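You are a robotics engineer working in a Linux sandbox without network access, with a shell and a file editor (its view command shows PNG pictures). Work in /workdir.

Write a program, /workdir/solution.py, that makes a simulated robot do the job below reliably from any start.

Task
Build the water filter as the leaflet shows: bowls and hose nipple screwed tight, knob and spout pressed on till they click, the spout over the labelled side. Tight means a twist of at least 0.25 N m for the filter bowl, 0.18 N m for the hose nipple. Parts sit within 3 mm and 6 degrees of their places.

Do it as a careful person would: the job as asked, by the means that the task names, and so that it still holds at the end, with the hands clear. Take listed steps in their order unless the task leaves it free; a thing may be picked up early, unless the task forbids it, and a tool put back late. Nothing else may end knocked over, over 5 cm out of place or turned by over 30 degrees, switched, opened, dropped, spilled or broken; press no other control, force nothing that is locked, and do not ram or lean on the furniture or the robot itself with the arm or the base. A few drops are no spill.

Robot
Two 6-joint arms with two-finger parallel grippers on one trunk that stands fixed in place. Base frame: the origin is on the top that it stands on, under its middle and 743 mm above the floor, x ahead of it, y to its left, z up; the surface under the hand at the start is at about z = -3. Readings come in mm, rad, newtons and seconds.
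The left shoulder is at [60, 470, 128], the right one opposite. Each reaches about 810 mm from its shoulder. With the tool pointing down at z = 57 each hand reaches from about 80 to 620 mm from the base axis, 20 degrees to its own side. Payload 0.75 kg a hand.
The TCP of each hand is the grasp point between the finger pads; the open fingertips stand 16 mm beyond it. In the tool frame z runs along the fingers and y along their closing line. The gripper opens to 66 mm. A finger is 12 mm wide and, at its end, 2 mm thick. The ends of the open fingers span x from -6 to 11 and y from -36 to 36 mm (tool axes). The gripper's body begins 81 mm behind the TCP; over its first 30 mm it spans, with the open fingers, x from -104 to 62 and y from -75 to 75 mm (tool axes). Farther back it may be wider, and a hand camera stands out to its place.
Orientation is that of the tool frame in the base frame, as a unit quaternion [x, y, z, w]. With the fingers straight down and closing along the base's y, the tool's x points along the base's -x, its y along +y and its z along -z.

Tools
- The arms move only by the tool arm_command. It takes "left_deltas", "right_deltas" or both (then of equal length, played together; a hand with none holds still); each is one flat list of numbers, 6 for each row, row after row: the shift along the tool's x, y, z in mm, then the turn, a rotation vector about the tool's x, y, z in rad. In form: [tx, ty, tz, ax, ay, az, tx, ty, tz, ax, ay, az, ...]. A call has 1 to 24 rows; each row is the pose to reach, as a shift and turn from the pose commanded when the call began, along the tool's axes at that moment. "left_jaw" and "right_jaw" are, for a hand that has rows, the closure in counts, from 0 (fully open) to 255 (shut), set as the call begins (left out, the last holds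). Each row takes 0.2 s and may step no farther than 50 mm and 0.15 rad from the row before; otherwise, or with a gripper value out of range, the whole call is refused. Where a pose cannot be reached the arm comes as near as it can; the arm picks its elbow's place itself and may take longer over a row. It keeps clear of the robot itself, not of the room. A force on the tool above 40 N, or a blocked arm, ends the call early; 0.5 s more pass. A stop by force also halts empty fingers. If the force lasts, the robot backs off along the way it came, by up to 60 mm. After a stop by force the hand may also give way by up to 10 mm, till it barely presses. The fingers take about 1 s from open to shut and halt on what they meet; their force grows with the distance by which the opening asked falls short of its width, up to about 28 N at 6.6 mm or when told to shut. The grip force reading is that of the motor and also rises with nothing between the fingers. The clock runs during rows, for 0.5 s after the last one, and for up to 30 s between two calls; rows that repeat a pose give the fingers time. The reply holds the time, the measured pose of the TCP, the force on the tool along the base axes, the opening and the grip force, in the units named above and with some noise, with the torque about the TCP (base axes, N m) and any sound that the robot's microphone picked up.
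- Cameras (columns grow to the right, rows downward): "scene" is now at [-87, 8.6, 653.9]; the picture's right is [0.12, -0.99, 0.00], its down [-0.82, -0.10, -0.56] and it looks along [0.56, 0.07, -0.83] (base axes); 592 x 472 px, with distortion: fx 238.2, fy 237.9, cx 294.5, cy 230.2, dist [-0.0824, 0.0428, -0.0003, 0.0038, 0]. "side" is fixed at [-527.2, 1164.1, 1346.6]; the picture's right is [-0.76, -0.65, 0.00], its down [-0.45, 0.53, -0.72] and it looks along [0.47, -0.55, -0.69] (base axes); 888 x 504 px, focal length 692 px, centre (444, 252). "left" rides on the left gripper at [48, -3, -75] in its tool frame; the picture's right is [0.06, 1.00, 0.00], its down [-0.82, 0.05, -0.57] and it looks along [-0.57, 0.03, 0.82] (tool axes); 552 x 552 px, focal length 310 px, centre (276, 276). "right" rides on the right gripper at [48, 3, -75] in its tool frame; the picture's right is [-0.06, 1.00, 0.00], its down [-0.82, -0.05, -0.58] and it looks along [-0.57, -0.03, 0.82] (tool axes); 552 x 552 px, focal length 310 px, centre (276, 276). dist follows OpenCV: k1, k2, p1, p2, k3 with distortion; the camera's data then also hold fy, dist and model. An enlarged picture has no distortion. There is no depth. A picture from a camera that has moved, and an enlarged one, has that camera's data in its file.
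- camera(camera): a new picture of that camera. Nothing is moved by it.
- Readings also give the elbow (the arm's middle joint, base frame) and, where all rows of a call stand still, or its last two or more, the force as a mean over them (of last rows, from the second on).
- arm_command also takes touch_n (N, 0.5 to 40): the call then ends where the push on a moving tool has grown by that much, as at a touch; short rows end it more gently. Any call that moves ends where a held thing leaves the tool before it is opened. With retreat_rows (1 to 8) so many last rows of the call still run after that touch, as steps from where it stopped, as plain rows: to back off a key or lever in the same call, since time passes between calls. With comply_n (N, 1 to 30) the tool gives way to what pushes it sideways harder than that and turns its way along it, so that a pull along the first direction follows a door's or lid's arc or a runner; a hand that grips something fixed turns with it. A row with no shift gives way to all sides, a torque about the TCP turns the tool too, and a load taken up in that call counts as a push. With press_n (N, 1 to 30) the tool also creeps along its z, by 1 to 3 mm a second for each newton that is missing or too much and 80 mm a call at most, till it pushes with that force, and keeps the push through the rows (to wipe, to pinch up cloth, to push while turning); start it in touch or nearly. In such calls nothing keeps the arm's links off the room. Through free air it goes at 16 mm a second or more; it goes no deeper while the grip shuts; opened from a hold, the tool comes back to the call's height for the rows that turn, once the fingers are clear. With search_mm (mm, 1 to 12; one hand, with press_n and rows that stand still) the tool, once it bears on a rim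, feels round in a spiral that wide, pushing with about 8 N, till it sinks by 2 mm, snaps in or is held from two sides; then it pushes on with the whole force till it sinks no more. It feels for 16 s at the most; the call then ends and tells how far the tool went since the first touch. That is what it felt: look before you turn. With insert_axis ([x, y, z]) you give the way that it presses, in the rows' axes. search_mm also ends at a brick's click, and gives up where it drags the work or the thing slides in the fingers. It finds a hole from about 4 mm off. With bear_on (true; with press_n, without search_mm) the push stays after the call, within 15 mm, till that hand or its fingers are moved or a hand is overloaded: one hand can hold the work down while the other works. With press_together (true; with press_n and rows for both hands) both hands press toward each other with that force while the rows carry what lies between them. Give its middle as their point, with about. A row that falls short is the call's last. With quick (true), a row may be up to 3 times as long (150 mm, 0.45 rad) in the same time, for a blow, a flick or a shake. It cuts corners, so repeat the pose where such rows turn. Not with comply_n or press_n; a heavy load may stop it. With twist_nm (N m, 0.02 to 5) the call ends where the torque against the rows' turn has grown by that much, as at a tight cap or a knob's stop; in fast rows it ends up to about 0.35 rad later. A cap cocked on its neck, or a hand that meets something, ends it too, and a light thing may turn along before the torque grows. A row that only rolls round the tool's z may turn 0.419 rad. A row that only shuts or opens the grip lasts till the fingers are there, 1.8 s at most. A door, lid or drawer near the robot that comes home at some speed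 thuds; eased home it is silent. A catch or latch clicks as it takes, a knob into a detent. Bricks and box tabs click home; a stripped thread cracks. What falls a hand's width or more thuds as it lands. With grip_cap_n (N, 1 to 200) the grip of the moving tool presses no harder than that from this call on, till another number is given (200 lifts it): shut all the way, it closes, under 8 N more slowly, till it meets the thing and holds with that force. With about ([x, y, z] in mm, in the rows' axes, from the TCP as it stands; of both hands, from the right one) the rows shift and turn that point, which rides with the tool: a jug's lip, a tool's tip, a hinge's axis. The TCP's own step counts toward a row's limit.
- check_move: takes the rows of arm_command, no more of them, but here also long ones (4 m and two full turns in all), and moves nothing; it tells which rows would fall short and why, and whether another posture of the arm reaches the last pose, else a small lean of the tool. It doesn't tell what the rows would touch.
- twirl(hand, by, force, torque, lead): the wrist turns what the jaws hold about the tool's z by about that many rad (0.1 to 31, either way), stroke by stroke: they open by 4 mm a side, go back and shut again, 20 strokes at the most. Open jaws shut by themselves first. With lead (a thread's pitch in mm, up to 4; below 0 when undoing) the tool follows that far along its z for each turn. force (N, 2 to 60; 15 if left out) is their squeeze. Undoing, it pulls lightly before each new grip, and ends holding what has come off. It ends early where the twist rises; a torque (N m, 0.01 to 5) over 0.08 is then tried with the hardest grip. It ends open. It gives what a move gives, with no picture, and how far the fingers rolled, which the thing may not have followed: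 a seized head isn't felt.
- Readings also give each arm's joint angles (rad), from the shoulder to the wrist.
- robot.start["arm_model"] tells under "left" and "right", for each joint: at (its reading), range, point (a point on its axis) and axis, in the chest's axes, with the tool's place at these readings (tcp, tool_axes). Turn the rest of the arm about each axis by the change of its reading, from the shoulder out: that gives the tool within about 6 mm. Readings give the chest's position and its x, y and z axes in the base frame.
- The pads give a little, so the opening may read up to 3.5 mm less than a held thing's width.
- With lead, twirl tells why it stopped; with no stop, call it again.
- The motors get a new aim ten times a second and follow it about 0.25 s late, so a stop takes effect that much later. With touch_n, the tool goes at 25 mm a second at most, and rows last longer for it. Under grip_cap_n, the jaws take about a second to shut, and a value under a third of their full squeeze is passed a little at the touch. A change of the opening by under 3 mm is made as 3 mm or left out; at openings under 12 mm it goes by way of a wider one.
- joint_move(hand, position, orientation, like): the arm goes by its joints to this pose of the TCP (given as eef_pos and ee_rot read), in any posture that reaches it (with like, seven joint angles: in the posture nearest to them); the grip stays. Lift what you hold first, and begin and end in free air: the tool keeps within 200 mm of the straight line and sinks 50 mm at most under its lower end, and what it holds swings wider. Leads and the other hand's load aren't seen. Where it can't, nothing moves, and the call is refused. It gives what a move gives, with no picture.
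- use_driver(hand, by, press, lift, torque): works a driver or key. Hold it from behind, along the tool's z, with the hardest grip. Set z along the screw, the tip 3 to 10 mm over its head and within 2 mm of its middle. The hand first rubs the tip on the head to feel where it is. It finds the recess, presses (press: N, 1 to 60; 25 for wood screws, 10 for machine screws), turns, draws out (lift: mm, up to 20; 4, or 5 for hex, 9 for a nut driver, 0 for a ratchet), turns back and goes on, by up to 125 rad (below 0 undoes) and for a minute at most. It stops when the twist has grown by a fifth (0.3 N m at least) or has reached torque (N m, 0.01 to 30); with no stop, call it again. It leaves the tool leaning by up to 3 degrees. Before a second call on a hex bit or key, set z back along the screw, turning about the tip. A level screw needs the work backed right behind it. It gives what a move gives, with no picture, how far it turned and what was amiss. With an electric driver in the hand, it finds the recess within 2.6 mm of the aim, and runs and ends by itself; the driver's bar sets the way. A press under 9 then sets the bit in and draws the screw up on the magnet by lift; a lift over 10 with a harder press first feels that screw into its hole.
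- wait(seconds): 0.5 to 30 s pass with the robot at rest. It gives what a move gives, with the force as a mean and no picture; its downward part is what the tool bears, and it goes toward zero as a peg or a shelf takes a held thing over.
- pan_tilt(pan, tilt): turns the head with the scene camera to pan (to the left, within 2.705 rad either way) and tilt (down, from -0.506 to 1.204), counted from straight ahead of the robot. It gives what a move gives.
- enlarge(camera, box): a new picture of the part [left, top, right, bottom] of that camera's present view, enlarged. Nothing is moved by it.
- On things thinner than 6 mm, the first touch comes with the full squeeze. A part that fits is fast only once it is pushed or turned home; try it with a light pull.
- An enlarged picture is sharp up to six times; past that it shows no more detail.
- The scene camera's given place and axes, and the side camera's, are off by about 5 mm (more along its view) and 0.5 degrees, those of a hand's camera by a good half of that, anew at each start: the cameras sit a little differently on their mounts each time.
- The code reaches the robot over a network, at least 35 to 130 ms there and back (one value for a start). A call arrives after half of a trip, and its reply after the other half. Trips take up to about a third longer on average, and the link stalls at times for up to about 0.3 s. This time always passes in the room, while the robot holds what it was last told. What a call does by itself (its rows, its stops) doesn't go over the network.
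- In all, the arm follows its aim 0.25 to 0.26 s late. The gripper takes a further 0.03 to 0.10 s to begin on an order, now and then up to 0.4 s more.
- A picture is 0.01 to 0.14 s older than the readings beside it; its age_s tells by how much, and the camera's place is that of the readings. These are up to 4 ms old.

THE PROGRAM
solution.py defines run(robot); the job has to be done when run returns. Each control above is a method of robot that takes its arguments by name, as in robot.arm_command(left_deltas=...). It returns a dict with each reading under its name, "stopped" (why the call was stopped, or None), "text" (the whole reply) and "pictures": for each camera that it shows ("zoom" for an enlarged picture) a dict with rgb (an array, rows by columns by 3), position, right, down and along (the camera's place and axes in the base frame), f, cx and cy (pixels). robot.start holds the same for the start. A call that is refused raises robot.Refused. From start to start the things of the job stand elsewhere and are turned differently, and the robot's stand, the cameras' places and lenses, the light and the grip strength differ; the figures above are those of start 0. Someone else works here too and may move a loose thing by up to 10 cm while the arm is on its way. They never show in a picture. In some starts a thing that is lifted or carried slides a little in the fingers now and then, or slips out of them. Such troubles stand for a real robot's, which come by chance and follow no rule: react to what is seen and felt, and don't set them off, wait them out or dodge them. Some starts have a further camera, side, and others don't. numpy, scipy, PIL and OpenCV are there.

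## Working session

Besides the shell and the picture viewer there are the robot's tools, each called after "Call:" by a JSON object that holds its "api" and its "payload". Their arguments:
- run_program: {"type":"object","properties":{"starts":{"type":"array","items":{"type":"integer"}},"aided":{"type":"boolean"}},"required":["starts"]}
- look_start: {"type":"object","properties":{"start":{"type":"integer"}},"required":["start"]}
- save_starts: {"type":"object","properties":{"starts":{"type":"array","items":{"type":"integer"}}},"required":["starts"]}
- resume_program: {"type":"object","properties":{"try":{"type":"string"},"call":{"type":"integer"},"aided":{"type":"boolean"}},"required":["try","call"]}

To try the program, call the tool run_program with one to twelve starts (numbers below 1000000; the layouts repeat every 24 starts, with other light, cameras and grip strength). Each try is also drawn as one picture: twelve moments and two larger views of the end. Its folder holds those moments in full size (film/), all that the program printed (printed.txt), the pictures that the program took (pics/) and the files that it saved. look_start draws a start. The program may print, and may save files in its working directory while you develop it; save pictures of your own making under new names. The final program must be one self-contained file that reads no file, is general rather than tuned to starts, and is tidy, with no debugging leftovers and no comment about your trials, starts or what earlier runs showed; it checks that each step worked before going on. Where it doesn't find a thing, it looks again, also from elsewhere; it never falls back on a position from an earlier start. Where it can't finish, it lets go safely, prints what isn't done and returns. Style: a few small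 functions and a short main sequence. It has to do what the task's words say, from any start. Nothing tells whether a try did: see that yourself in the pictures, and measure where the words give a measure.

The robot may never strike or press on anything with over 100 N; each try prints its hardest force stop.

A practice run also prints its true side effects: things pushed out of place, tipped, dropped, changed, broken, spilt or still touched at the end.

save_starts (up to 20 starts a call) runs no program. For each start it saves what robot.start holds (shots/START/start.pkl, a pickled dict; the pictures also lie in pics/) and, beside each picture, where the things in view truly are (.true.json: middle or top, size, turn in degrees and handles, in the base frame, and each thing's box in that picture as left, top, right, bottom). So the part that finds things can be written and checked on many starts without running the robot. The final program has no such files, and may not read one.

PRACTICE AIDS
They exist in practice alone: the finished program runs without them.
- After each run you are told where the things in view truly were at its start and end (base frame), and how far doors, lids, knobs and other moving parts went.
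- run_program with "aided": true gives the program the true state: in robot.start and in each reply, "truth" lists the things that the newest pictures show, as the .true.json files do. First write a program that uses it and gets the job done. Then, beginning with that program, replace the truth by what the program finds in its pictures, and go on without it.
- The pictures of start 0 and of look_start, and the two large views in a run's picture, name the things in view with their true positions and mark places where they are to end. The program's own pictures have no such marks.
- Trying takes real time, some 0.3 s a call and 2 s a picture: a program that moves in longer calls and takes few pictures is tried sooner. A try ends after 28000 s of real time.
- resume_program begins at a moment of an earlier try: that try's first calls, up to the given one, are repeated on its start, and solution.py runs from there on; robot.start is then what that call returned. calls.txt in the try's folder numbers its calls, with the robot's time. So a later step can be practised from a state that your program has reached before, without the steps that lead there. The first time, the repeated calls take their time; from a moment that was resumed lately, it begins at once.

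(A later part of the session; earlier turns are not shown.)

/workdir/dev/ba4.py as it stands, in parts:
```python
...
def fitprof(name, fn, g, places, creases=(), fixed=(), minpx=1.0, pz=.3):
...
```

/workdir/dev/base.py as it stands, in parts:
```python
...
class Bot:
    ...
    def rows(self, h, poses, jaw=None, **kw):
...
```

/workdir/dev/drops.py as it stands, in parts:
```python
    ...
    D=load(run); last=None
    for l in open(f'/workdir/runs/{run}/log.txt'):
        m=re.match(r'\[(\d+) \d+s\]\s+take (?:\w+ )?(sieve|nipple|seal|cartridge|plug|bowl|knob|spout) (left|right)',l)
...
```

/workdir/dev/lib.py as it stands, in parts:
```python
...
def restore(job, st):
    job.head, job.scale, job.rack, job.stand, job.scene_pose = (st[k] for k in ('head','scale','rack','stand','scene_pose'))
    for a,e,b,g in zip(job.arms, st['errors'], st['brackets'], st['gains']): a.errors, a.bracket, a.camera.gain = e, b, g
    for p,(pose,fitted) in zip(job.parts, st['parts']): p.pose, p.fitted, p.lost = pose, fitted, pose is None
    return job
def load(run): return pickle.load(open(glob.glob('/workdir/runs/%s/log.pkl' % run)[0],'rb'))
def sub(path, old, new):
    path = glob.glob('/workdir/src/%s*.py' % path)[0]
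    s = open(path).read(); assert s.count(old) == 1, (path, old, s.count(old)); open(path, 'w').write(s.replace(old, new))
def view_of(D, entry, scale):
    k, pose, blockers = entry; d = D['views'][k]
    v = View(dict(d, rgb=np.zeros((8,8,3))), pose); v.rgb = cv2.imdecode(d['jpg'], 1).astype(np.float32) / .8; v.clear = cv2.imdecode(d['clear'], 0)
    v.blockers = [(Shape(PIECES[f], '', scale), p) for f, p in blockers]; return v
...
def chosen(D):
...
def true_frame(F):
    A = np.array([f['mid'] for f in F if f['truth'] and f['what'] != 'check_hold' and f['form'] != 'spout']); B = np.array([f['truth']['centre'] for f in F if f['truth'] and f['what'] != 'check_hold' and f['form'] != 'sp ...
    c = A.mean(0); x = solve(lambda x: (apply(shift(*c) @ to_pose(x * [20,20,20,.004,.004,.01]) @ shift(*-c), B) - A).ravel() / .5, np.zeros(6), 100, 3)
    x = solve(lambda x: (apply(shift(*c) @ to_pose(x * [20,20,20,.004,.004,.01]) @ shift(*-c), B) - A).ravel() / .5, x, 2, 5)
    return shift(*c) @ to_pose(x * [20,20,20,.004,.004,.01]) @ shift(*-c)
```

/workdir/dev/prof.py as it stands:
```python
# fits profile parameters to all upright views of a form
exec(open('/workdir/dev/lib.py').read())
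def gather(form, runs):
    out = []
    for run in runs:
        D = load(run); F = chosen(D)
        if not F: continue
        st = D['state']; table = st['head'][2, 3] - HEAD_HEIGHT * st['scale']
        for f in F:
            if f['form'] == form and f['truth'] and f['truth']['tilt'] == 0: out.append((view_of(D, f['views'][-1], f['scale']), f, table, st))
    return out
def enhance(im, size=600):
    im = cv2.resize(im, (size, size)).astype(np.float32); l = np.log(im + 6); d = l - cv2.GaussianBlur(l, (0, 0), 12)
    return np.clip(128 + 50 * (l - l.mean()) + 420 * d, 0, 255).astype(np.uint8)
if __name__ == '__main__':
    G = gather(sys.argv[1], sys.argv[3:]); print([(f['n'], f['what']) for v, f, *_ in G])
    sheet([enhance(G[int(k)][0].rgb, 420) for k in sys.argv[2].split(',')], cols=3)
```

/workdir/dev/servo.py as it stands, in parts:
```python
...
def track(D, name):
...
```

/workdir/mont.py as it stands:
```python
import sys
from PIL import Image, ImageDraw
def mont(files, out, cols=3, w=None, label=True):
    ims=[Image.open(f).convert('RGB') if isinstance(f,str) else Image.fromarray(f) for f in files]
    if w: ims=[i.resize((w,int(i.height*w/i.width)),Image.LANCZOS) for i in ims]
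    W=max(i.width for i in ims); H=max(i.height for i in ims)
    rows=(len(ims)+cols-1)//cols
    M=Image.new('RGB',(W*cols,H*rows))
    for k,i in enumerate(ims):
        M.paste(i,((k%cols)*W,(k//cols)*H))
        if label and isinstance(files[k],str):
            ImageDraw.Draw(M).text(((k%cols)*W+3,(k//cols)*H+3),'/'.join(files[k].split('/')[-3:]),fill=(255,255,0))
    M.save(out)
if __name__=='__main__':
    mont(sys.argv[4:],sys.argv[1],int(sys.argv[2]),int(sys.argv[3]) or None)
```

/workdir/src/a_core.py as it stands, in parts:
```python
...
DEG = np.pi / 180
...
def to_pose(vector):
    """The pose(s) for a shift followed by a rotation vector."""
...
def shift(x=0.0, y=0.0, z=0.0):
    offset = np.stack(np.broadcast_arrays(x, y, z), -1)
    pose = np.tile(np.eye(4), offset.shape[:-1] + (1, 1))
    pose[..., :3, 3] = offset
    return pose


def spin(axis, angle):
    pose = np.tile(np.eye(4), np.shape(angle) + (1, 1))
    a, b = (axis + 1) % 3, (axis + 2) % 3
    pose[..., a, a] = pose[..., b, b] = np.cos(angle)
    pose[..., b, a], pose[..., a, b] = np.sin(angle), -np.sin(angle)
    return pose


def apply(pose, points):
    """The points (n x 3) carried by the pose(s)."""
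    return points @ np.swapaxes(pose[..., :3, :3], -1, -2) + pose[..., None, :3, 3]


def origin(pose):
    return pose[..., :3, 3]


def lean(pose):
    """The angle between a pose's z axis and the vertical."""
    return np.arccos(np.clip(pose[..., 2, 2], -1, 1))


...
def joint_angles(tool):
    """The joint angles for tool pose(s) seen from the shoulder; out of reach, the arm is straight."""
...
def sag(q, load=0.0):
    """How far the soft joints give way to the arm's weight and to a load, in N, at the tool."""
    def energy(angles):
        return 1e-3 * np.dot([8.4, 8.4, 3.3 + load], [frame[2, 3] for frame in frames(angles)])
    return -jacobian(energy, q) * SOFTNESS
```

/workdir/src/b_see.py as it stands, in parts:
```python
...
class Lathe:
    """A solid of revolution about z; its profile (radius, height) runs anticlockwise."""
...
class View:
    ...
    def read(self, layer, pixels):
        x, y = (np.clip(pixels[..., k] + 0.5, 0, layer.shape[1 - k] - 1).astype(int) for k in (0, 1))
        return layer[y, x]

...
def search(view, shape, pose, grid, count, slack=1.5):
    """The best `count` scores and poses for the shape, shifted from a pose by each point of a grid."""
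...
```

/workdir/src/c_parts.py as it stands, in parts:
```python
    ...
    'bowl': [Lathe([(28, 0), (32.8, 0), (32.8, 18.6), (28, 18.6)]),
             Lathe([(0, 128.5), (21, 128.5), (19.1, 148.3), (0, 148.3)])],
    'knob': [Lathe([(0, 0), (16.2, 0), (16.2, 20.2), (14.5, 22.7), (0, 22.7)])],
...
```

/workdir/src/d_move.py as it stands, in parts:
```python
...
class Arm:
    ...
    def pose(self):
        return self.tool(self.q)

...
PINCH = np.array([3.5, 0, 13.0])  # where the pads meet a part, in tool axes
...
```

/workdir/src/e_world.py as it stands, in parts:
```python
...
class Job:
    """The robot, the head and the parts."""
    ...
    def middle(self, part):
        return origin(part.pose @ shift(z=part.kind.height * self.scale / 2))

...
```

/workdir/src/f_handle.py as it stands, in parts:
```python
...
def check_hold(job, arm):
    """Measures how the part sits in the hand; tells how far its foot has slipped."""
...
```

View /workdir/tmp/s.png

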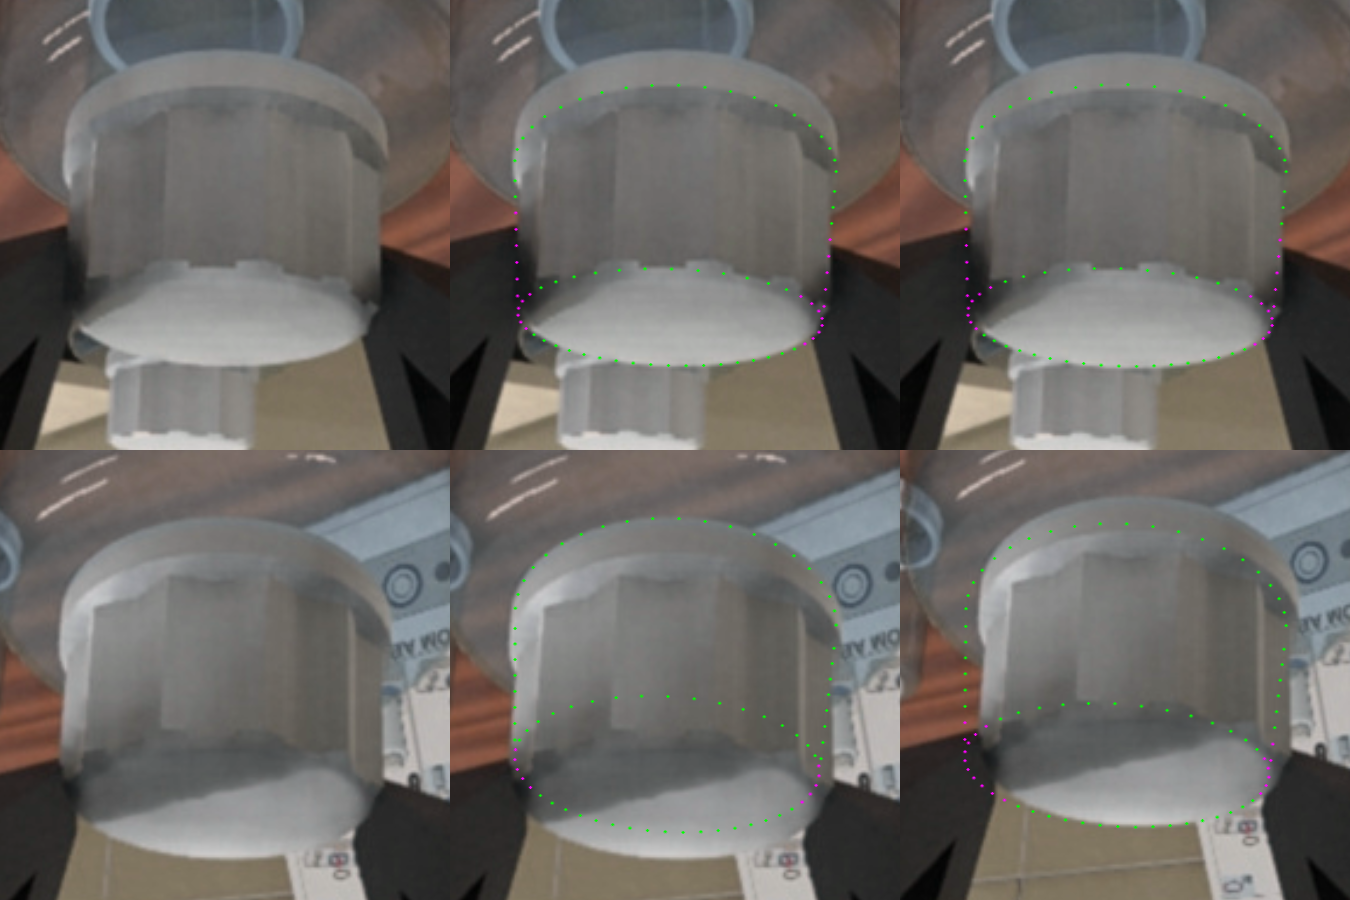

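```bash
cd /workdir && cat dev/fitprof.py; ls dev; nproc; free -g
```

```text
__name__ = 'x'
exec(open('/workdir/dev/prof.py').read())
from scipy.spatial import cKDTree
P = {
 'nipple': (lambda p: [Lathe([(0,0),(p[0],0),(p[0],p[1]),(p[2],p[3]),(p[4],p[3]),(p[4],p[5]),(p[6],p[7]),(0,p[7])])], [15.2,24,13,26.6,5.4,40,4.3,47.2]),
 'sieve': (lambda p: [Lathe([(0,p[0]),(p[1],p[0]),(p[1],p[2]),(p[3],p[2]),(p[3],p[4]),(0,p[4])])], [14.8,10.4,17.9,4.7,28.3]),
 'plug': (lambda p: [Lathe([(0,0),(6.6,0),(p[0],2),(p[0],p[1]),(p[2],p[1]),(p[2],p[3]),(p[4],p[3]),(p[4],p[5]),(0,p[5])])], [7.6,10.7,15.9,13.6,6.5,26.6]),
 'cartridge': (lambda p: [Lathe([(8.45,0),(p[0],0),(p[0],p[1]),(p[2],p[1]),(8.45,p[1]-1.6)])], [22.3,106.2,10]),
 'bowl': (lambda p: [Lathe([(p[0],0),(p[1],0),(p[1],p[2]),(p[0],p[2])]), Lathe([(0,p[3]),(p[4],p[3]),(p[5],p[6]),(0,p[6])])], [27.8,32.7,18.4,128.8,21,19.5,148.7]),
 'knob': (lambda p: [Lathe([(0,0),(p[0],0),(p[0],p[1]),(p[2],p[3]),(0,p[3])])], [15.9,21,14.5,22.7]),
}
form = sys.argv[1]; make, p = P[form]; p0 = p = np.array(p, float)
G = [g for g in gather(form, sys.argv[2:]) if g[1].get('score', 0) > .2 and g[1]['what'] in ('take', 'grasp') and abs(g[1]['pose'][2,3] - g[2]) < 2]
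poses = [shift(*origin(f['pose'])[:2], t) for v,f,t,st in G]
for it, reach in enumerate((1.2, 1, .8, .6, .5, .5)):
    A = []; b = []; sc = []
    for k,(v,f,t,st) in enumerate(G):
        S = Shape(make(p), f['colour'], f['scale'])
        s, poses[k] = sighting([v], S, poses[k], [2,2,.01,1e-4,1e-4,0]); sc.append(s)
        E = find_edges(v, S, poses[k], reach)
        def res(x):
            pose = shift(*x[-3:]) @ poses[k]
            pts, ac = v.outline(Shape(make(p + x[:-3]), '', f['scale']), pose); uv = v.project(apply(pose, pts))
            j = cKDTree(pts).query(E.points)[1]
            return ((uv[j] - E.pixels) * E.across).sum(1) / E.density
        v.blockers = []
        x0 = np.zeros(len(p) + 3); r = res(x0); J = jacobian(res, x0, 1e-3); ok = abs(J).max(1) < 5; r, J = r[ok], J[ok]
        w = 1 / np.sqrt(1 + (r / .25) ** 2) / .25
        row = np.zeros((len(r) + 1, len(p) + 3 * len(G))); row[:-1, :len(p)] = J[:, :-3] * w[:, None]; row[:-1, len(p) + 3*k:len(p) + 3*k + 3] = J[:, -3:] * w[:, None]; row[-1, len(p) + 3*k + 2] = 30
        A.append(row); b.append(np.r_[-r * w, 0])
    A.append(np.eye(len(p), len(p) + 3 * len(G)) * 2); b.append((p0 - p) * 2)
    d = np.linalg.lstsq(np.vstack(A), np.concatenate(b), rcond=None)[0]; p = p + d[:len(p)]
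    print(it, len(G), p, 'score %.2f' % np.mean(sc))
for S, name in ((lambda f: shape_of(f), 'old'), (lambda f: Shape(make(p), f['colour'], f['scale']), 'new')):
    out = [sighting([v], S(f), poses[k], [2,2,3,.03,.03,0]) for k,(v,f,t,st) in enumerate(G)]
    print(name, 'free z', np.array([(o[1] - q)[2,3] for o,q in zip(out,poses)]).round(1), 'score %.2f' % np.mean([o[0] for o in out]))
sheet([draw(v, Shape(make(p), '', f['scale']), poses[k], 330) for k,(v,f,t,st) in enumerate(G)][::max(len(G)//4,1)][:4], cols=4)
ba1.py
ba2.py
ba3.py
ba4.py
ba5.py
ba6.py
base.py
body.py
calls.py
cmp.py
drops.py
e1.py
e2.py
e3.py
e4.py
e5.py
e6.py
e7.py
e8.py
fitprof.py
fitspout.py
freez.py
grasps.py
k0.py
kin1.py
lag.py
lag2.py
lag3.py
lag4.py
lib.py
lint.py
m0.py
presses.py
prof.py
resume.py
servo.py
show.py
shows.py
sp.py
spoutyaw.py
t_fallen.py
t_half.py
t_plan.py
t_probe.py
t_riser.py
t_slip.py
t_states.py
t_survey.py
t_yaw.py
tools.py
tr.py
x0.py
2
               total        used        free      shared  buff/cache   available
Mem:               3           0           3           0           0           3
Swap:              0           0           0
```

```bash
cd /workdir && cat dev/prof.py && python - <<'E'
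s=open('dev/fitprof.py').read()
s=s.replace("Lathe([(0,p[3]),(p[4],p[3]),(p[5],p[6]),(0,p[6])])], [27.8,32.7,18.4,128.8,21,19.5,148.7])","Lathe([(0,p[7]),(p[4],p[7]),(p[4],p[3]),(p[8],p[3]),(p[5],p[6]),(0,p[6])])], [28,32.8,18.6,128.5,21,19.1,148.3,124.5,19.6])")
open('dev/fitprof.py','w').write(s)
E
timeout 550 python dev/fitprof.py bowl 022_start73 022_start77 022_start78 022_start79 022_start80 022_start81 024_start100 024_start97
```

```text
# fits profile parameters to all upright views of a form
exec(open('/workdir/dev/lib.py').read())
def gather(form, runs):
    out = []
    for run in runs:
        D = load(run); F = chosen(D)
        if not F: continue
        st = D['state']; table = st['head'][2, 3] - HEAD_HEIGHT * st['scale']
        for f in F:
            if f['form'] == form and f['truth'] and f['truth']['tilt'] == 0: out.append((view_of(D, f['views'][-1], f['scale']), f, table, st))
    return out
def enhance(im, size=600):
    im = cv2.resize(im, (size, size)).astype(np.float32); l = np.log(im + 6); d = l - cv2.GaussianBlur(l, (0, 0), 12)
    return np.clip(128 + 50 * (l - l.mean()) + 420 * d, 0, 255).astype(np.uint8)
if __name__ == '__main__':
    G = gather(sys.argv[1], sys.argv[3:]); print([(f['n'], f['what']) for v, f, *_ in G])
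    sheet([enhance(G[int(k)][0].rgb, 420) for k in sys.argv[2].split(',')], cols=3)
0 70 [ 28.01  32.81  18.64 128.61  21.03  19.05 148.19 124.44  19.74] score 0.53
1 70 [ 28.01  32.82  18.66 128.66  21.05  19.02 148.12 124.42  19.83] score 0.54
2 70 [ 28.01  32.83  18.67 128.68  21.06  18.99 148.06 124.41  19.88] score 0.55
3 70 [ 28.01  32.83  18.67 128.68  21.06  18.97 148.03 124.4   19.93] score 0.55
4 70 [ 28.01  32.83  18.67 128.68  21.06  18.95 148.   124.4   19.97] score 0.56
5 70 [ 28.01  32.83  18.67 128.68  21.06  18.94 147.98 124.4   20.01] score 0.56
old free z [-1.3 -1.4 -0.9 -1.5 -1.8 -1.8 -0.7 -0.8 -0.1  0.1 -0.3 -0.1 -0.4 -0.6 -1.3 -1.7 -1.7 -1.3 -1.1 -0.6 -0.9 -0.9 -1.5 -1.3 -1.3 -0.4 -0.9 -0.3 -0.  -0.4 -0.2 -0.9 -0.7 -0.3  0.1 -0.2  0.3  0.2  0.1
 -0.1 -0.5 -0.4 -0.3 -0.2  0.3  0.1  0.6  0.5  0.7  0.6  0.6  0.6 -0.6 -0.9 -0.8 -0.6 -0.5 -0.7 -1.1 -0.8 -0.7 -0.3  0.2  0.3 -0.8 -0.9 -0.8  0.  -0.3 -0.2] score 0.57
new free z [-0.3 -0.6 -0.4 -1.  -1.1 -1.2 -0.3 -0.5  0.1  0.3  0.1  0.4  0.1 -0.1 -0.5 -0.8 -0.6 -0.4 -0.4 -0.4 -0.7 -0.4 -0.4 -0.5 -0.7 -0.  -0.1 -0.   0.2 -0.1  0.1  0.2  0.3  0.3  0.6  0.5  0.6  0.5  0.4
  0.4  0.1  0.2  0.6  0.7  1.1  1.   1.3  0.9  1.   0.9  0.8  0.7 -0.1 -0.4 -0.2 -0.3 -0.2 -0.2 -0.1  0.1 -0.1  0.7  1.   0.8 -0.3 -0.3 -0.3  0.2  0.1  0.1] score 0.61
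```

View /workdir/tmp/s.png

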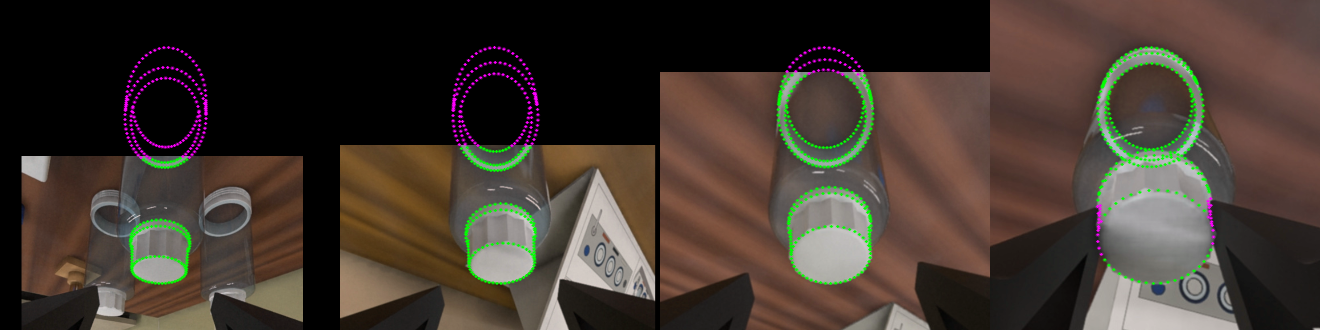

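```bash
cd /workdir && python - <<'E'
exec(open('/workdir/dev/lib.py').read())
sub('c_', "Lathe([(0, 128.5), (21, 128.5), (19.1, 148.3), (0, 148.3)])", "Lathe([(0, 124.4), (21.05, 124.4), (21.05, 128.7), (19.9, 128.7), (19, 148.1), (0, 148.1)])")
E
cat dev/t_survey.py; cat > dev/t_hold.py <<'E'
# simulated slips on logged in-hand views, through the real check_hold
exec(open('/workdir/dev/lib.py').read())
from collections import defaultdict
rng=np.random.default_rng(0); res=defaultdict(list)
for s in sys.argv[2:]:
    D=load(s); job=restore(Job(FakeRobot),D['state']); F=chosen(D); T=true_frame(F)
    for f in F:
        if f['what']!='check_hold' or not re.search(sys.argv[1], f['form']) or not f['truth']: continue
        V=[view_of(D,e,f['scale']) for e in f['views']]; V[0].least=.35
        c=[c for c in D['calls'] if c['n']<=f['n'] and c['control']=='enlarge' and c['kw']['camera']!='scene'][-1]
        arm=job.arms[c['kw']['camera']=='right']
        job.link.readings=[c for c in D['calls'] if c['n']<=f['n'] and 'left_eef_pos' in c['r']][-1]['r']
        pinch=arm.pose@shift(*PINCH)
        d=rng.uniform(-1,1,3)*[6,6,.25]*rng.uniform(.2,1)
        prior=pinch@spin(Y,d[2])@shift(d[0],0,d[1])@inv(pinch)@f['pose']
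        arm.part=next(p for p in job.parts if p.kind.form==f['form'] and p.kind.colour==f['colour']); arm.held=inv(arm.pose)@prior
        close_ups=lambda *a: V
        try: check_hold(job,arm); check_hold(job,arm)
        except Trouble as t: print(s,f['n'],t); continue
        e=job.middle(arm.part)-apply(T,np.array([f['truth']['centre']]))[0]; e0=origin(arm.part.pose-f['pose'])
        res[f['form']].append([*e,*e0])
        if norm(e0)>2 or norm(e)>2.5 and f['form']!='spout': print(s,f['n'],f['form'],'slip',d,'err vs truth',e,'vs logged',e0,'lean %.0f'%(lean(arm.part.pose)/DEG),f['truth']['tilt'])
for k,r in res.items(): print(k,len(r),'rms',np.sqrt(np.mean(np.square(r),0)))
E
timeout 570 python dev/t_hold.py bowl 024_start100 022_start73 022_start77 022_start78 022_start79 022_start80
```

```text
import pickle,sys,time,glob
for f in ('a_core','b_see','c_parts'): exec(open(f'/workdir/src/{f}.py').read())
np.set_printoptions(precision=2,suppress=True,linewidth=200)
def camera_pose(p):
    C=shift(*p['position']); C[:3,:3]=Rotation.from_matrix(np.c_[p['right'],p['down'],p['along']]).as_matrix(); return C
K={'sieve':('sieve','green',1),'nipple':('nipple','grey',1),'seal':('seal','red',3),'sediment':('cartridge','white',1),'carbon':('cartridge','black',1),'clay':('cartridge','orange',1),'plug':('plug','blue',3),'bowl':('bowl','white',3),'knob':('knob','blue',1)}
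AREA=(50,580,-620,700)
def find_head(views):
    ring=Shape(PIECES['socket'],'blue',.96)
    found=apart([(match(v,ring,p[None],1.5)[0],p) for v in views for p in search(v,ring,34,(150,450,-350,400),5)],50)[:6]
    a,b,c=min(itertools.permutations([origin(p) for s,p in found],3),key=lambda t:norm(t[0]+t[2]-2*t[1])+abs(norm(t[0]-t[2])-194)/2+50*(t[0][1]<t[2][1]))
    scale=norm(a-c)/202; pose=shift(*(a+b+c)/3)@spin(Z,np.arctan2(*(a-c)[1::-1])-np.pi/2)
    V=[v for v in views if v.read(v.clear,v.project(b))]
    pose,q=refine(V,Shape(PIECES['head'],'blue',scale),pose,np.array([5,5,8,.005,.005,.03]),reaches=(5,3,2,1.2,1))
    eye=origin(views[0].pose); k=(-4-eye[2])/(pose[2,3]-HEAD_HEIGHT*scale-eye[2]); scale*=k
    return shift(*eye+k*(origin(pose)-eye))@spin(Z,np.arctan2(pose[1,0],pose[0,0])),scale,q
if __name__=='__main__':
  for n in map(int,sys.argv[1:]):
    D=pickle.load(open(f'/workdir/runs/014_start{n}/tiles.pkl','rb')); V=[View(p,camera_pose(p)) for p,t in D[:8]]; t0=time.time()
    truth={(t['name'],tuple(t['centre'])) for p,T in D for t in T}
    H,scale,q=find_head(V); table=H[2,3]-HEAD_HEIGHT*scale; out=f'{n} head {origin(H)} s{scale:.3f} q{q:.2f} |'
    for name,(pc,col,cnt) in K.items():
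        S=Shape(PIECES[pc],col,scale); F=[]
        for v in V:
            for p in search(v,S,table+(16.8 if name=='seal' else 0),AREA,cnt+2):
                p,q=refine([v],S,p,np.array([3,3,1,.005,.005,0]),reaches=(2.5,1.5,1)); F.append((q*match(v,S,p[None],.7)[0],p,q))
        F=apart(F); T=np.array([c[:2] for nm,c in truth if name in nm]); ok=[len(T) and norm(T-origin(f[1])[:2],axis=1).min()<16 for f in F]
        good=[f[0] for f,o in zip(F,ok) if o]; bad=[f for f,o in zip(F,ok) if not o]
        out+=f' {name[:4]} {len(good)}:{min(good,default=0):.2f}/{bad[0][0] if bad else 0:.2f}'+('%s'%origin(bad[0][1])[:2].round() if bad and bad[0][0]>.6*min(good,default=0) else '')
    print(out,'%.0fs'%(time.time()-t0),flush=True)
def draw(v,S,p,size=300,half=None):
    P,_=v.outline(S,p); uv=v.project(apply(p,P)); lo,hi=uv.min(0),uv.max(0); m=(lo+hi)/2; h=half or (hi-lo).max()*.65; k=size/2/h
    im=cv2.warpAffine(np.clip(v.rgb,0,255).astype(np.uint8),np.array([[k,0,size/2-m[0]*k],[0,k,size/2-m[1]*k]]),(size,size))
    for u,c in zip((uv-m)*k+size/2,v.read(v.clear,uv)): cv2.circle(im,tuple(np.round(u*16).astype(int)),14,(0,255,0) if c else (255,0,255),-1,cv2.LINE_AA,4)
    return im
024_start100 736 bowl slip [ 1.46 -1.91  0.04] err vs truth [ 1.08 -0.41 -0.46] vs logged [-4.13 -1.12  5.15] lean 1 0
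024_start100 739 bowl slip [ 2.35  0.27 -0.05] err vs truth [ 0.81 -0.17 -1.13] vs logged [-3.5  -0.95  4.26] lean 2 1
024_start100 749 bowl slip [-4.06 -3.24  0.06] err vs truth [ 0.93 -0.11 -1.12] vs logged [-2.95 -0.59  3.69] lean 1 1
024_start100 757 bowl slip [ 1.36 -1.37  0.24] err vs truth [0.16 0.52 0.81] vs logged [-3.17 -1.27  5.7 ] lean 1 1
024_start100 769 bowl slip [1.14 0.92 0.05] err vs truth [0.46 0.18 0.4 ] vs logged [-3.47 -1.03  5.44] lean 1 1
022_start79 738 bowl slip [ 2.39 -3.71 -0.05] err vs truth [-0.67 -0.9   2.2 ] vs logged [-0.3  -0.06  2.24] lean 2 0
bowl 56 rms [0.84 0.39 0.7  1.06 0.31 1.56]
```

```bash
cd /workdir && (timeout 570 python dev/t_hold.py 'cart|nipple|plug|sieve|knob|seal|spout' 022_start73 022_start77 022_start78 022_start79 > tmp/a.txt 2>&1 &  timeout 570 python dev/t_hold.py 'cart|nipple|plug|sieve|knob|seal|spout' 022_start80 022_start81 022_start82 022_start83 > tmp/b.txt 2>&1; wait); cat tmp/a.txt tmp/b.txt | sed 's/  */ /g' | cut -c1-170
```

```text
022_start77 495 plug slip [-3.62 4.87 0.17] err vs truth [ 0.05 -0.74 -0.12] vs logged [-0.64 -2.19 0.92] lean 4 0
sieve 4 rms [0.52 0.34 0.66 0.38 0.38 0.51]
nipple 5 rms [0.54 0.46 0.84 0.33 0.54 0.59]
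seal 12 rms [0.6 0.4 0.63 0.14 0.07 0.48]
cartridge 12 rms [0.59 0.36 0.55 0.1 0.08 0.26]
plug 12 rms [0.75 0.5 0.5 0.51 0.8 0.48]
knob 4 rms [0.44 0.87 0.9 0.57 0.56 0.62]
spout 4 rms [26.77 0.98 1.29 0.08 0.21 0.49]
022_start80 89 sieve slip [2.95 3.88 0.04] err vs truth [-1.21 -1.48 1.79] vs logged [-0.87 -0.13 0.81] lean 1 7
022_start80 758 knob slip [-1.95 1.56 0.06] err vs truth [ 1.07 -0.84 -2.21] vs logged [ 0.22 0.15 -1.41] lean 4 0
022_start81 229 seal slip [-1.52 -4.46 0.06] err vs truth [ 0.49 -0.78 -3.45] vs logged [ 0.23 0.04 -3.63] lean 5 1
022_start81 830 spout slip [-2.65 0.44 -0.03] err vs truth [26.97 3.89 0.88] vs logged [-0.43 2.24 1.47] lean 0 1
022_start82 822 knob slip [-3.85 1.4 -0.09] err vs truth [ 1.35 -0.52 -2. ] vs logged [ 3.27 -1.27 -2.73] lean 10 1
022_start83 315 seal slip [1.61 4.39 0.17] err vs truth [ 0.28 1.92 -7.83] vs logged [-0.83 1.62 -7.1 ] lean 18 1
sieve 5 rms [0.77 0.87 1.24 0.52 0.35 0.79]
nipple 4 rms [0.53 0.23 0.49 0.37 0.3 0.51]
seal 12 rms [0.42 0.63 2.54 0.42 0.51 2.35]
cartridge 12 rms [0.5 0.31 0.54 0.19 0.08 0.28]
plug 12 rms [0.64 0.44 1.06 0.6 0.65 0.57]
knob 4 rms [1.02 0.81 1.52 1.64 0.65 1.54]
spout 5 rms [26.77 2.83 1.24 0.5 1.21 0.8 ]
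```

```bash
cd /workdir && for r in runs/020_* runs/021_* runs/022_* runs/024_*; do grep -H "SLIP" $r/log.txt 2>/dev/null | sed 's/.*runs\///; s/\/log.txt//' | tr '\n' ' ' | sed 's/ 02[0-9]_start[0-9]*:/ /g'; grep -q SLIP $r/log.txt 2>/dev/null && echo; done
```

```text
021_start48:[768 1358s]  SLIP 2.6 knob 
021_start50:[809 1491s]  SLIP 2.5 knob [859 1563s]  SLIP 3.4 spout 
021_start51:[764 1394s]  SLIP 2.6 knob 
021_start52:[784 1448s]  SLIP 3.0 spout 
022_start54:[381 557s]  SLIP 4.1 plug 
022_start80:[80 148s]  SLIP 3.4 sieve 
022_start82:[331 548s]  SLIP 3.7 carbon cartridge 
024_start100:[736 1234s]  SLIP 13.0 bowl [757 1256s]  SLIP 3.1 bowl 
024_start101:[451 918s]  SLIP 2.6 sediment cartridge [696 1240s]  SLIP 6.9 bowl [787 1384s]  SLIP 6.0 bowl 
024_start104:[398 809s]  SLIP 3.0 seal 
024_start105:[732 1218s]  SLIP 4.7 bowl [831 1372s]  SLIP 6.2 bowl [925 1521s]  SLIP 2.6 knob 
024_start96:[1050 1630s]  SLIP 5.1 spout 
024_start98:[1241 2551s]  SLIP 2.9 bowl [1345 2718s]  SLIP 3.5 bowl [1604 3120s]  SLIP 3.5 spout 
024_start99:[689 1130s]  SLIP 3.7 bowl 
```

```bash
cd /workdir && (timeout 570 python dev/t_hold.py bowl 024_start101 024_start105 024_start97 > tmp/a.txt 2>&1 &  timeout 570 python dev/t_hold.py bowl 024_start98 024_start99 024_start104 024_start107 > tmp/b.txt 2>&1; wait); cat tmp/a.txt tmp/b.txt | sed 's/  */ /g' | cut -c1-170; ./lg 024_start101 "^\[(69[0-9]|78[0-9]) " ; ./lg 024_start105 "^\[(72[5-9]|73[0-5]|82[5-9]|83[0-3]) "
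```

```text
bowl 30 rms [1.02 0.5 0.58 0.24 0.09 0.36]
bowl 36 rms [0.94 0.45 0.7 0.29 0.13 0.53]
[690 1233s] settle grasp 4 [0.4 -0.2 -0.1]
[692 1234s] see check_place bowl l score 0.58 0.55 moved [-0.4 -0.7 0. ] tilt [0.1 0.1] head [128.6 -27.6 -39.2] gap 35.0
[696 1240s] see put bowl l score 0.18 0.20 0.20 0.58 moved [1.1 1.3 -6.7] tilt [-0.6 -1. ] head [4. 104.4 129.4] gap 33.7
[696 1240s] SLIP 6.9 bowl
[699 1243s] see put bowl l score 0.58 0.57 0.60 0.60 moved [-0.1 0.2 -0.1] tilt [0. -0.3] head [0.6 102. 136.3] gap 33.7
[781 1376s] settle grasp 8 [0.5 0.6 0.8]
[783 1378s] see check_place bowl l score 0.67 0.69 moved [0.1 -0.5 0. ] tilt [0.1 0.3] head [172.1 -199.5 -39.4] gap 34.7
[787 1384s] see put bowl l score 0.15 0.25 0.14 0.64 moved [-0.1 0. -6. ] tilt [1.9 -2.8] head [-0.5 -1.5 124.7] gap 33.0
[787 1384s] SLIP 6.0 bowl
[726 1209s] settle grasp 5 [0.4 -0.4 1.2]
[728 1210s] see check_place bowl r score 0.71 0.71 moved [-0.1 0.4 0. ] tilt [0. 0.1] head [187.8 -338.9 -39.3] gap 35.0
[732 1218s] see put bowl r score 0.27 0.27 0.47 0.68 moved [0.3 -0.5 -4.7] tilt [0.7 1.4] head [2. -3.1 132.9] gap 34.0
[732 1218s] SLIP 4.7 bowl
[733 1218s] head line_up score 0.74 [-0.59 0.15 0.15]
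[735 1222s] settle line_up 1 [0.1 0.3 -1.1]
[825 1366s] settle grasp 2 [-0.1 -0.7 0.9]
[827 1367s] see check_place bowl r score 0.58 0.60 moved [-0. -0.1 0. ] tilt [0.1 0. ] head [171.4 -251.2 -39.3] gap 35.2
[831 1372s] see put bowl r score 0.22 0.23 0.29 0.67 moved [1.6 0.3 -5.9] tilt [-0.5 -0. ] head [2.6 -101.4 130.6] gap 34.0
[831 1372s] SLIP 6.2 bowl
```

```bash
cd /workdir && cat runs/021_*/log.txt runs/022_*/log.txt | python -c "
import sys,re,collections,numpy as np
R=collections.defaultdict(list)
for l in sys.stdin:
    m=re.search(r'see (\w+) (\w+).*? score ([\d. -]+) moved',l)
    if m: R[m[2],m[1]].append(max(map(float,m[3].split())))
for k in sorted(R): v=np.sort(R[k]); print(k,len(v),v[:6],'median',np.median(v))
"
```

```text
('bowl', 'check_place') 152 [0.32 0.33 0.33 0.34 0.38 0.4 ] median 0.63
('bowl', 'inspect') 150 [0.47 0.49 0.5  0.5  0.5  0.5 ] median 0.59
('bowl', 'put') 155 [0.41 0.48 0.5  0.5  0.51 0.51] median 0.64
('carbon', 'check_place') 54 [0.69 0.69 0.7  0.71 0.74 0.74] median 0.81
('carbon', 'inspect') 17 [0.65 0.66 0.66 0.67 0.68 0.69] median 0.71
('carbon', 'put') 17 [0.6  0.64 0.65 0.65 0.65 0.66] median 0.68
('clay', 'check_place') 51 [0.51 0.51 0.59 0.61 0.64 0.66] median 0.75
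('clay', 'inspect') 17 [0.76 0.76 0.77 0.77 0.77 0.77] median 0.79
('clay', 'put') 17 [0.62 0.64 0.65 0.65 0.67 0.68] median 0.71
('knob', 'check_place') 48 [0.34 0.45 0.47 0.5  0.51 0.51] median 0.63
('knob', 'inspect') 37 [0.52 0.56 0.57 0.57 0.58 0.59] median 0.65
('knob', 'put') 16 [0.51 0.57 0.64 0.67 0.67 0.68] median 0.7
('nipple', 'check_place') 52 [0.   0.2  0.25 0.27 0.28 0.29] median 0.37
('nipple', 'inspect') 51 [0.33 0.34 0.35 0.36 0.36 0.38] median 0.46
('nipple', 'put') 21 [0.33 0.34 0.34 0.37 0.38 0.4 ] median 0.43
('plug', 'check_place') 160 [-0.    0.   -0.    0.44  0.52  0.53] median 0.75
('plug', 'inspect') 56 [0.53 0.54 0.59 0.62 0.62 0.63] median 0.74
('plug', 'put') 51 [0.4  0.4  0.41 0.42 0.42 0.42] median 0.61
('seal', 'check_place') 153 [0.45 0.45 0.47 0.49 0.51 0.52] median 0.82
('seal', 'inspect') 99 [0.56 0.68 0.69 0.71 0.71 0.73] median 0.85
('seal', 'put') 51 [0.47 0.55 0.58 0.58 0.58 0.6 ] median 0.9
('sedime', 'check_place') 51 [0.76 0.82 0.83 0.84 0.85 0.85] median 0.93
('sedime', 'inspect') 17 [0.68 0.68 0.73 0.74 0.75 0.77] median 0.79
('sedime', 'put') 17 [0.5  0.58 0.62 0.63 0.63 0.66] median 0.67
('sieve', 'check_place') 54 [0.37 0.39 0.46 0.52 0.56 0.56] median 0.705
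('sieve', 'inspect') 18 [0.66 0.68 0.68 0.69 0.69 0.69] median 0.705
('sieve', 'put') 19 [0.37 0.43 0.47 0.54 0.6  0.61] median 0.67
('spout', 'check_place') 48 [0.27 0.34 0.35 0.37 0.37 0.37] median 0.43
('spout', 'inspect') 16 [0.38 0.39 0.39 0.41 0.41 0.42] median 0.44
('spout', 'put') 16 [0.36 0.37 0.38 0.4  0.4  0.4 ] median 0.41
```

```bash
cd /workdir && awk '/STEP 9/,/STEP 10/' runs/024_start99/log.txt | sed 's/  */ /g' | cut -c1-150 | head -12; cat runs/021_*/log.txt runs/022_*/log.txt runs/024_*/log.txt | python -c "
import sys,re,collections,numpy as np
R=collections.defaultdict(list)
for l in sys.stdin:
    m=re.search(r'settle (\w+) (\d+) \[(.*)\]',l)
    if m: R[m[1]].append([int(m[2]),*map(float,m[3].split())])
for k in sorted(R): v=np.array(R[k]); print(k,len(v),np.bincount(v[:,0].astype(int)),'unsettled misses',v[v[:,0]>=9][:,1:].round(1).tolist())
"
```

```text
[514 760s] === STEP 9 plug
[514 760s] take plug left [ 210.1 -151.2 -3.7] lean 0 cost 1.3 tilt 0.45
[516 766s] see check_place plug l score 0.75 0.76 moved [-0.5 -1. -0.4] tilt [0. 0.] head [ -69. -275.2 -39.7] gap 40.3
[518 768s] see check_place plug l score 0.76 0.76 moved [-0. 0.2 0. ] tilt [0. 0.] head [ -69. -275. -39.7] gap 31.2
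[519 769s] settle grasp 1 [0.9 0.9 0. ]
[529 780s] settle grasp 9 [ 1. 0.4 -2.3]
[530 781s] TROUBLE the plug is not in the hand ['check_grip', 'grasp', 'move', 'bring', 'fit', 'persist']
[534 790s] head fit score 0.78 [-0.3 0.07 0.06]
[542 790s] STOCK 8 [('plug', array([ 212.5, -167.1, -3.7]), 0)]
[542 790s] take plug left [ 212.5 -167.1 -3.7] lean 0 cost 1.9 tilt 0.45
[545 806s] see check_place plug l score 0.77 0.77 moved [ 0.3 -0.9 -0.4] tilt [-0. 0.1] head [ -65.1 -291.2 -39.7] gap 39.9
[547 808s] see check_place plug l score 0.75 0.74 moved [-0.2 -0.1 0. ] tilt [-0. 0.1] head [ -65.3 -291.3 -39.7] gap 31.2
grasp 935 [305 315 175  72  41  15   1   1   4   6] unsettled misses [[-0.4, 0.6, -1.2], [2.3, -1.1, 5.6], [1.0, 0.1, 0.1], [-0.4, 1.8, 1.5], [-0.7, -0.7, -2.6], [1.0, 0.4, -2.3]]
line_up 572 [ 61 143 118  77  52  53  29  16  10  13] unsettled misses [[-0.7, 1.5, -1.2], [-1.3, -0.1, 0.0], [-0.9, -0.1, 1.1], [0.0, 0.2, -0.6], [-0.3, -0.3, 0.2], [1.1, -0.9, -0.8], [0.3, -0.1, 0.9], [-0.1, -0.5, 1.1], [2.0, 0.1, 1.0], [-0.2, -1.7, 1.1], [-0.8, -0.4, 0.4], [2.0, 1.0, 0.9], [-1.2, 0.4, -2.2]]
press 36 [ 8 14  8  1  4  0  1] unsettled misses []
tamp 80 [ 9 26 22 10  4  6  0  2  1] unsettled misses []
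wind_back 845 [314 386  79  35  19   7   5] unsettled misses []
```

```bash
cd /workdir && cat dev/servo.py | head -60; cat > tmp/v.py <<'E'
exec(open('/workdir/dev/lib.py').read())
D=load('024_start99'); job=restore(Job(FakeRobot),D['state']); arm=job.arms[0]
st=[s for s in D['states'] if s['n']<=515][-1]; aim=st['arms'][0][0]; print(st['n'], st['arms'][0][3]/DEG, st['arms'][0][4]/DEG)
for c in D['calls']:
    if st['n']<c['n']<=530 and 'left_deltas' in c['kw']:
        aim=aim@to_pose(np.reshape(c['kw']['left_deltas'],(-1,6))[-1]); job.link.readings=c['r']
        qa=joint_angles(inv(arm.shoulder)@aim)
        print(c['n'],c['by'][2],(qa/DEG)[:5],'q-aim-sag',((arm.q-qa-sag(arm.q))/DEG)[:5],apply(arm.pose,PINCH[None])[0].round(1),c['r']['left_force'])
E
python tmp/v.py | sed 's/  */ /g'
```

```text
exec(open('/workdir/dev/lib.py').read())
def track(D, name):
    sh = shift(60, 470 if name == 'left' else -470, 128); aim = None; out = []
    for c in D['calls']:
        r = c['r']
        if name + '_eef_pos' not in r: continue
        T = shift(*r[name + '_eef_pos']); T[:3, :3] = Rotation.from_quat(r[name + '_ee_rot']).as_matrix()
        q = joint_angles(inv(sh) @ T)
        if c['control'] == 'joint_move' and c['kw']['hand'] == name:
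            aim = shift(*c['kw']['position']); aim[:3, :3] = Rotation.from_quat(c['kw']['orientation']).as_matrix()
        elif name + '_deltas' in c['kw']:
            aim = T if r['stopped'] else aim @ to_pose(c['kw'][name + '_deltas'][-6:])
        else: continue
        out.append(dict(n=c['n'], by=c['by'], q=q, a=joint_angles(inv(sh) @ aim), T=T, F=r[name + '_force']))
    return out
if __name__ == '__main__':
  R = track(load(sys.argv[1]), sys.argv[2])
  for p, c in zip(R, R[1:]):
    if int(sys.argv[3]) <= c['n'] <= int(sys.argv[4]): print(c['n'], c['by'][3][:6], 'da', (c['a'] - p['a'])[:5] / DEG, 'dq', (c['q'] - p['q'])[:5] / DEG, 'lag', (c['a'] + sag(c['q']) - c['q'])[:5] / DEG)
514 [ 0.08 -0.25 0.01 -0.12 -0.07 -0.05] [0.35 0.69 0.48 0.17 0.09 0.21]
515 travel [-73.43 40.22 59.54 -11.81 53.78] q-aim-sag [ 0.24 -0.94 0.13 -0.31 -0.29] [ 211. -129.9 63.8] [-1.1, 3.7, 1.2]
517 glide [-74.22 45.38 55.3 -11.44 52.47] q-aim-sag [ 0.48 -0.99 0.46 0.02 0.06] [ 210.8 -143.8 34.3] [-2.9, 13.9, 0.8]
519 nudge [-73.85 44.66 56.36 -11.7 52.27] q-aim-sag [ 0.14 -0.26 -0.59 0.07 0.31] [ 210.6 -143.7 34.2] [-2.0, 4.1, -0.4]
520 glide [-74.08 48.14 53.16 -11.53 51.52] q-aim-sag [ 0.32 -0.85 0.08 -0.18 0.42] [ 212.2 -152. 19.3] [-4.0, 14.6, 0.5]
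521 nudge [-74.44 46.74 54.14 -11.53 51.52] q-aim-sag [ 0.47 0.64 -1.15 0.23 0.72] [ 210.9 -152.2 19.4] [2.5, -6.2, -0.3]
522 nudge [-74.08 46.6 54.53 -11.71 51.18] q-aim-sag [ 0.15 0.7 -1.03 0.32 0.37] [ 211.4 -152.3 17.9] [3.5, -14.4, 0.5]
523 nudge [-74.03 46.51 53.9 -12.1 51.77] q-aim-sag [ 0.05 0.77 -0.58 0.35 0.63] [ 209. -150.8 18.2] [-1.1, 2.4, -2.9]
524 nudge [-74.08 47.32 54.59 -11.55 51.03] q-aim-sag [ 0.1 0.04 0. -0.12 -0.38] [ 209.7 -150.6 11.6] [4.9, -12.1, -1.1]
525 nudge [-74.09 46.44 53.05 -12.01 51.68] q-aim-sag [ 0.13 0.88 -0.2 0.01 0.52] [ 209.3 -153.6 21.2] [-0.2, 0.9, -4.0]
526 nudge [-74.06 46.33 54.19 -11.55 51.44] q-aim-sag [ 0.12 0.93 -1.03 -0.29 0.43] [ 209.9 -153.2 20.2] [4.8, -15.2, -2.2]
527 nudge [-74.05 47.18 54.47 -11.74 51.29] q-aim-sag [ 0.07 0.09 -0.66 -0.03 0.35] [ 209.3 -151.2 16.3] [-0.3, -1.1, -0.9]
528 nudge [-74.08 47.17 53.6 -11.44 51.34] q-aim-sag [ 0.11 0.02 0.1 0.15 -0.11] [ 211.3 -152.6 18.2] [1.4, -2.1, -0.4]
529 nudge [-74.08 47.11 54.02 -11.98 51.51] q-aim-sag [ 0.13 0.16 -0.18 0.5 -0.17] [ 210.6 -151.7 16.4] [4.7, -13.4, -1.4]
530 grasp [-74.08 47.11 54.02 -11.98 51.51] q-aim-sag [ 0.07 0.14 0.07 0.26 -0.15] [ 209. -150.9 15.1] [4.2, -13.4, -0.7]
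```

```bash
cd /workdir && cat > tmp/v.py <<'E'
__name__='x'
exec(open('/workdir/dev/servo.py').read())
ALL=[]
for run in ['022_start%d'%k for k in (73,77,78,79,80,81)]+['024_start99','024_start100']:
    D=load(run)
    for name in ('left','right'):
        R=track(D,name); rows=[]
        for p,c in zip(R,R[1:]):
            if c['by'][2] in ('travel','glide') and not {'press','tamp','lift','press_spout'}&set(c['by']):
                rows.append(np.r_[(c['q']-p['q'])/DEG,(c['a']+sag(c['q'])-c['q'])/DEG,sag(c['q'])/DEG,c['by'][2]=='glide'])
        r=np.array(rows); r=r[r[:,18]>0]
        if len(r)<25: continue
        out=f'{run[-3:]} {name[0]} {len(r)}'
        for j in (0,1,2):
            m=abs(r[:,j])>.8; s=np.sign(r[m,j]); g=r[m,12+max(j,1)]; y=r[m,6+j]
            if m.sum()<12: out+=' | -'; continue
            g0=(.7,.7,.5)[j]
            A=np.c_[s,s*(g-g0),np.ones_like(s),g-g0]; x=np.linalg.lstsq(A,y,rcond=None)[0]
            for _ in range(5): w=1/(1+((A@x-y)/.2)**2); x=np.linalg.lstsq(A*w[:,None],y*w,rcond=None)[0]
            out+=f' | {x} r{1.5*np.median(abs(A@x-y)):.2f} g{g.min():.1f}-{g.max():.1f}'
        print(out)
E
python tmp/v.py | sed 's/  */ /g'
```

```text
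t73 l 81 | - | [ 0.49 0.47 -0.01 -0.15] r0.13 g0.3-1.4 | [ 0.46 -1.06 -0.12 1.06] r0.15 g0.4-0.7
t73 r 41 | - | [ 0.46 -0. -0.21 0.22] r0.12 g0.4-1.2 | [0.36 1.25 0.24 0.9 ] r0.32 g0.5-0.7
t77 l 102 | - | [0.52 0.62 0. 0.02] r0.16 g0.2-1.4 | [ 0.22 2.74 0.11 -1.71] r0.20 g0.4-0.7
t78 l 102 | - | [ 0.47 0.46 -0.04 0.09] r0.14 g0.3-1.4 | [ 0.38 0.48 0.09 -1.27] r0.21 g0.4-0.7
t79 l 97 | - | [ 0.48 0.52 -0. -0.04] r0.13 g0.4-1.4 | [ 0.49 0.14 -0.03 0.34] r0.16 g0.4-0.7
t79 r 27 | - | [ 0.48 0.91 -1.54 1.73] r0.21 g0.9-1.3 | [ -1.55 11.31 4.16 -13.59] r0.40 g0.5-0.7
t80 l 101 | - | [ 0.49 0.53 -0.08 0.2 ] r0.12 g0.3-1.4 | [ 0.58 -0.49 0.07 0.53] r0.18 g0.4-0.7
t81 l 60 | - | [ 0.39 0.88 0.03 -0.09] r0.13 g0.3-1.4 | [ 0.43 -0.07 0.06 -0.57] r0.24 g0.4-0.7
t81 r 64 | - | [ 0.1 1.36 0.21 -0.94] r0.34 g0.4-1.2 | [ 0.27 0.29 0.1 -0.64] r0.34 g0.3-0.7
t99 l 114 | - | [ 0.51 0.27 -0.02 0.26] r0.19 g0.2-1.5 | [ 0.48 -0.87 0.01 0.3 ] r0.22 g0.4-0.7
100 l 106 | - | [ 0.47 0.42 -0.01 0.15] r0.13 g0.3-1.4 | [ 0.48 -0.26 -0.08 0.07] r0.15 g0.4-0.7
```

```bash
cd /workdir && cat > tmp/v.py <<'E'
exec(open('/workdir/dev/lib.py').read())
dr=[];fr=[]
for run in ['022_start%d'%k for k in (73,77,78,79,80,81,82,83)]+['024_start99']:
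    D=load(run)
    for s in D['states']:
        for a in s['arms']: dr.append(a[3]/DEG); fr.append(a[4]/DEG)
print(np.percentile(dr,[0,5,50,95,100],axis=0)); print(np.percentile(fr,[0,5,50,95,100],axis=0))
E
python tmp/v.py
```

```text
[[-0.29 -0.44 -2.88 -0.33 -0.42 -0.71]
 [-0.09 -0.38 -0.61 -0.2  -0.23 -0.29]
 [ 0.02 -0.06 -0.08 -0.03  0.03  0.02]
 [ 0.24  0.46  0.36  0.16  0.25  0.31]
 [ 0.77  1.34  0.38  0.67  1.09  0.52]]
[[0.19 0.26 0.12 0.   0.   0.11]
 [0.27 0.44 0.21 0.04 0.   0.2 ]
 [0.35 0.6  0.46 0.16 0.09 0.31]
 [0.45 0.72 0.64 0.29 0.2  0.42]
 [0.72 0.84 0.7  0.4  0.29 0.59]]
```

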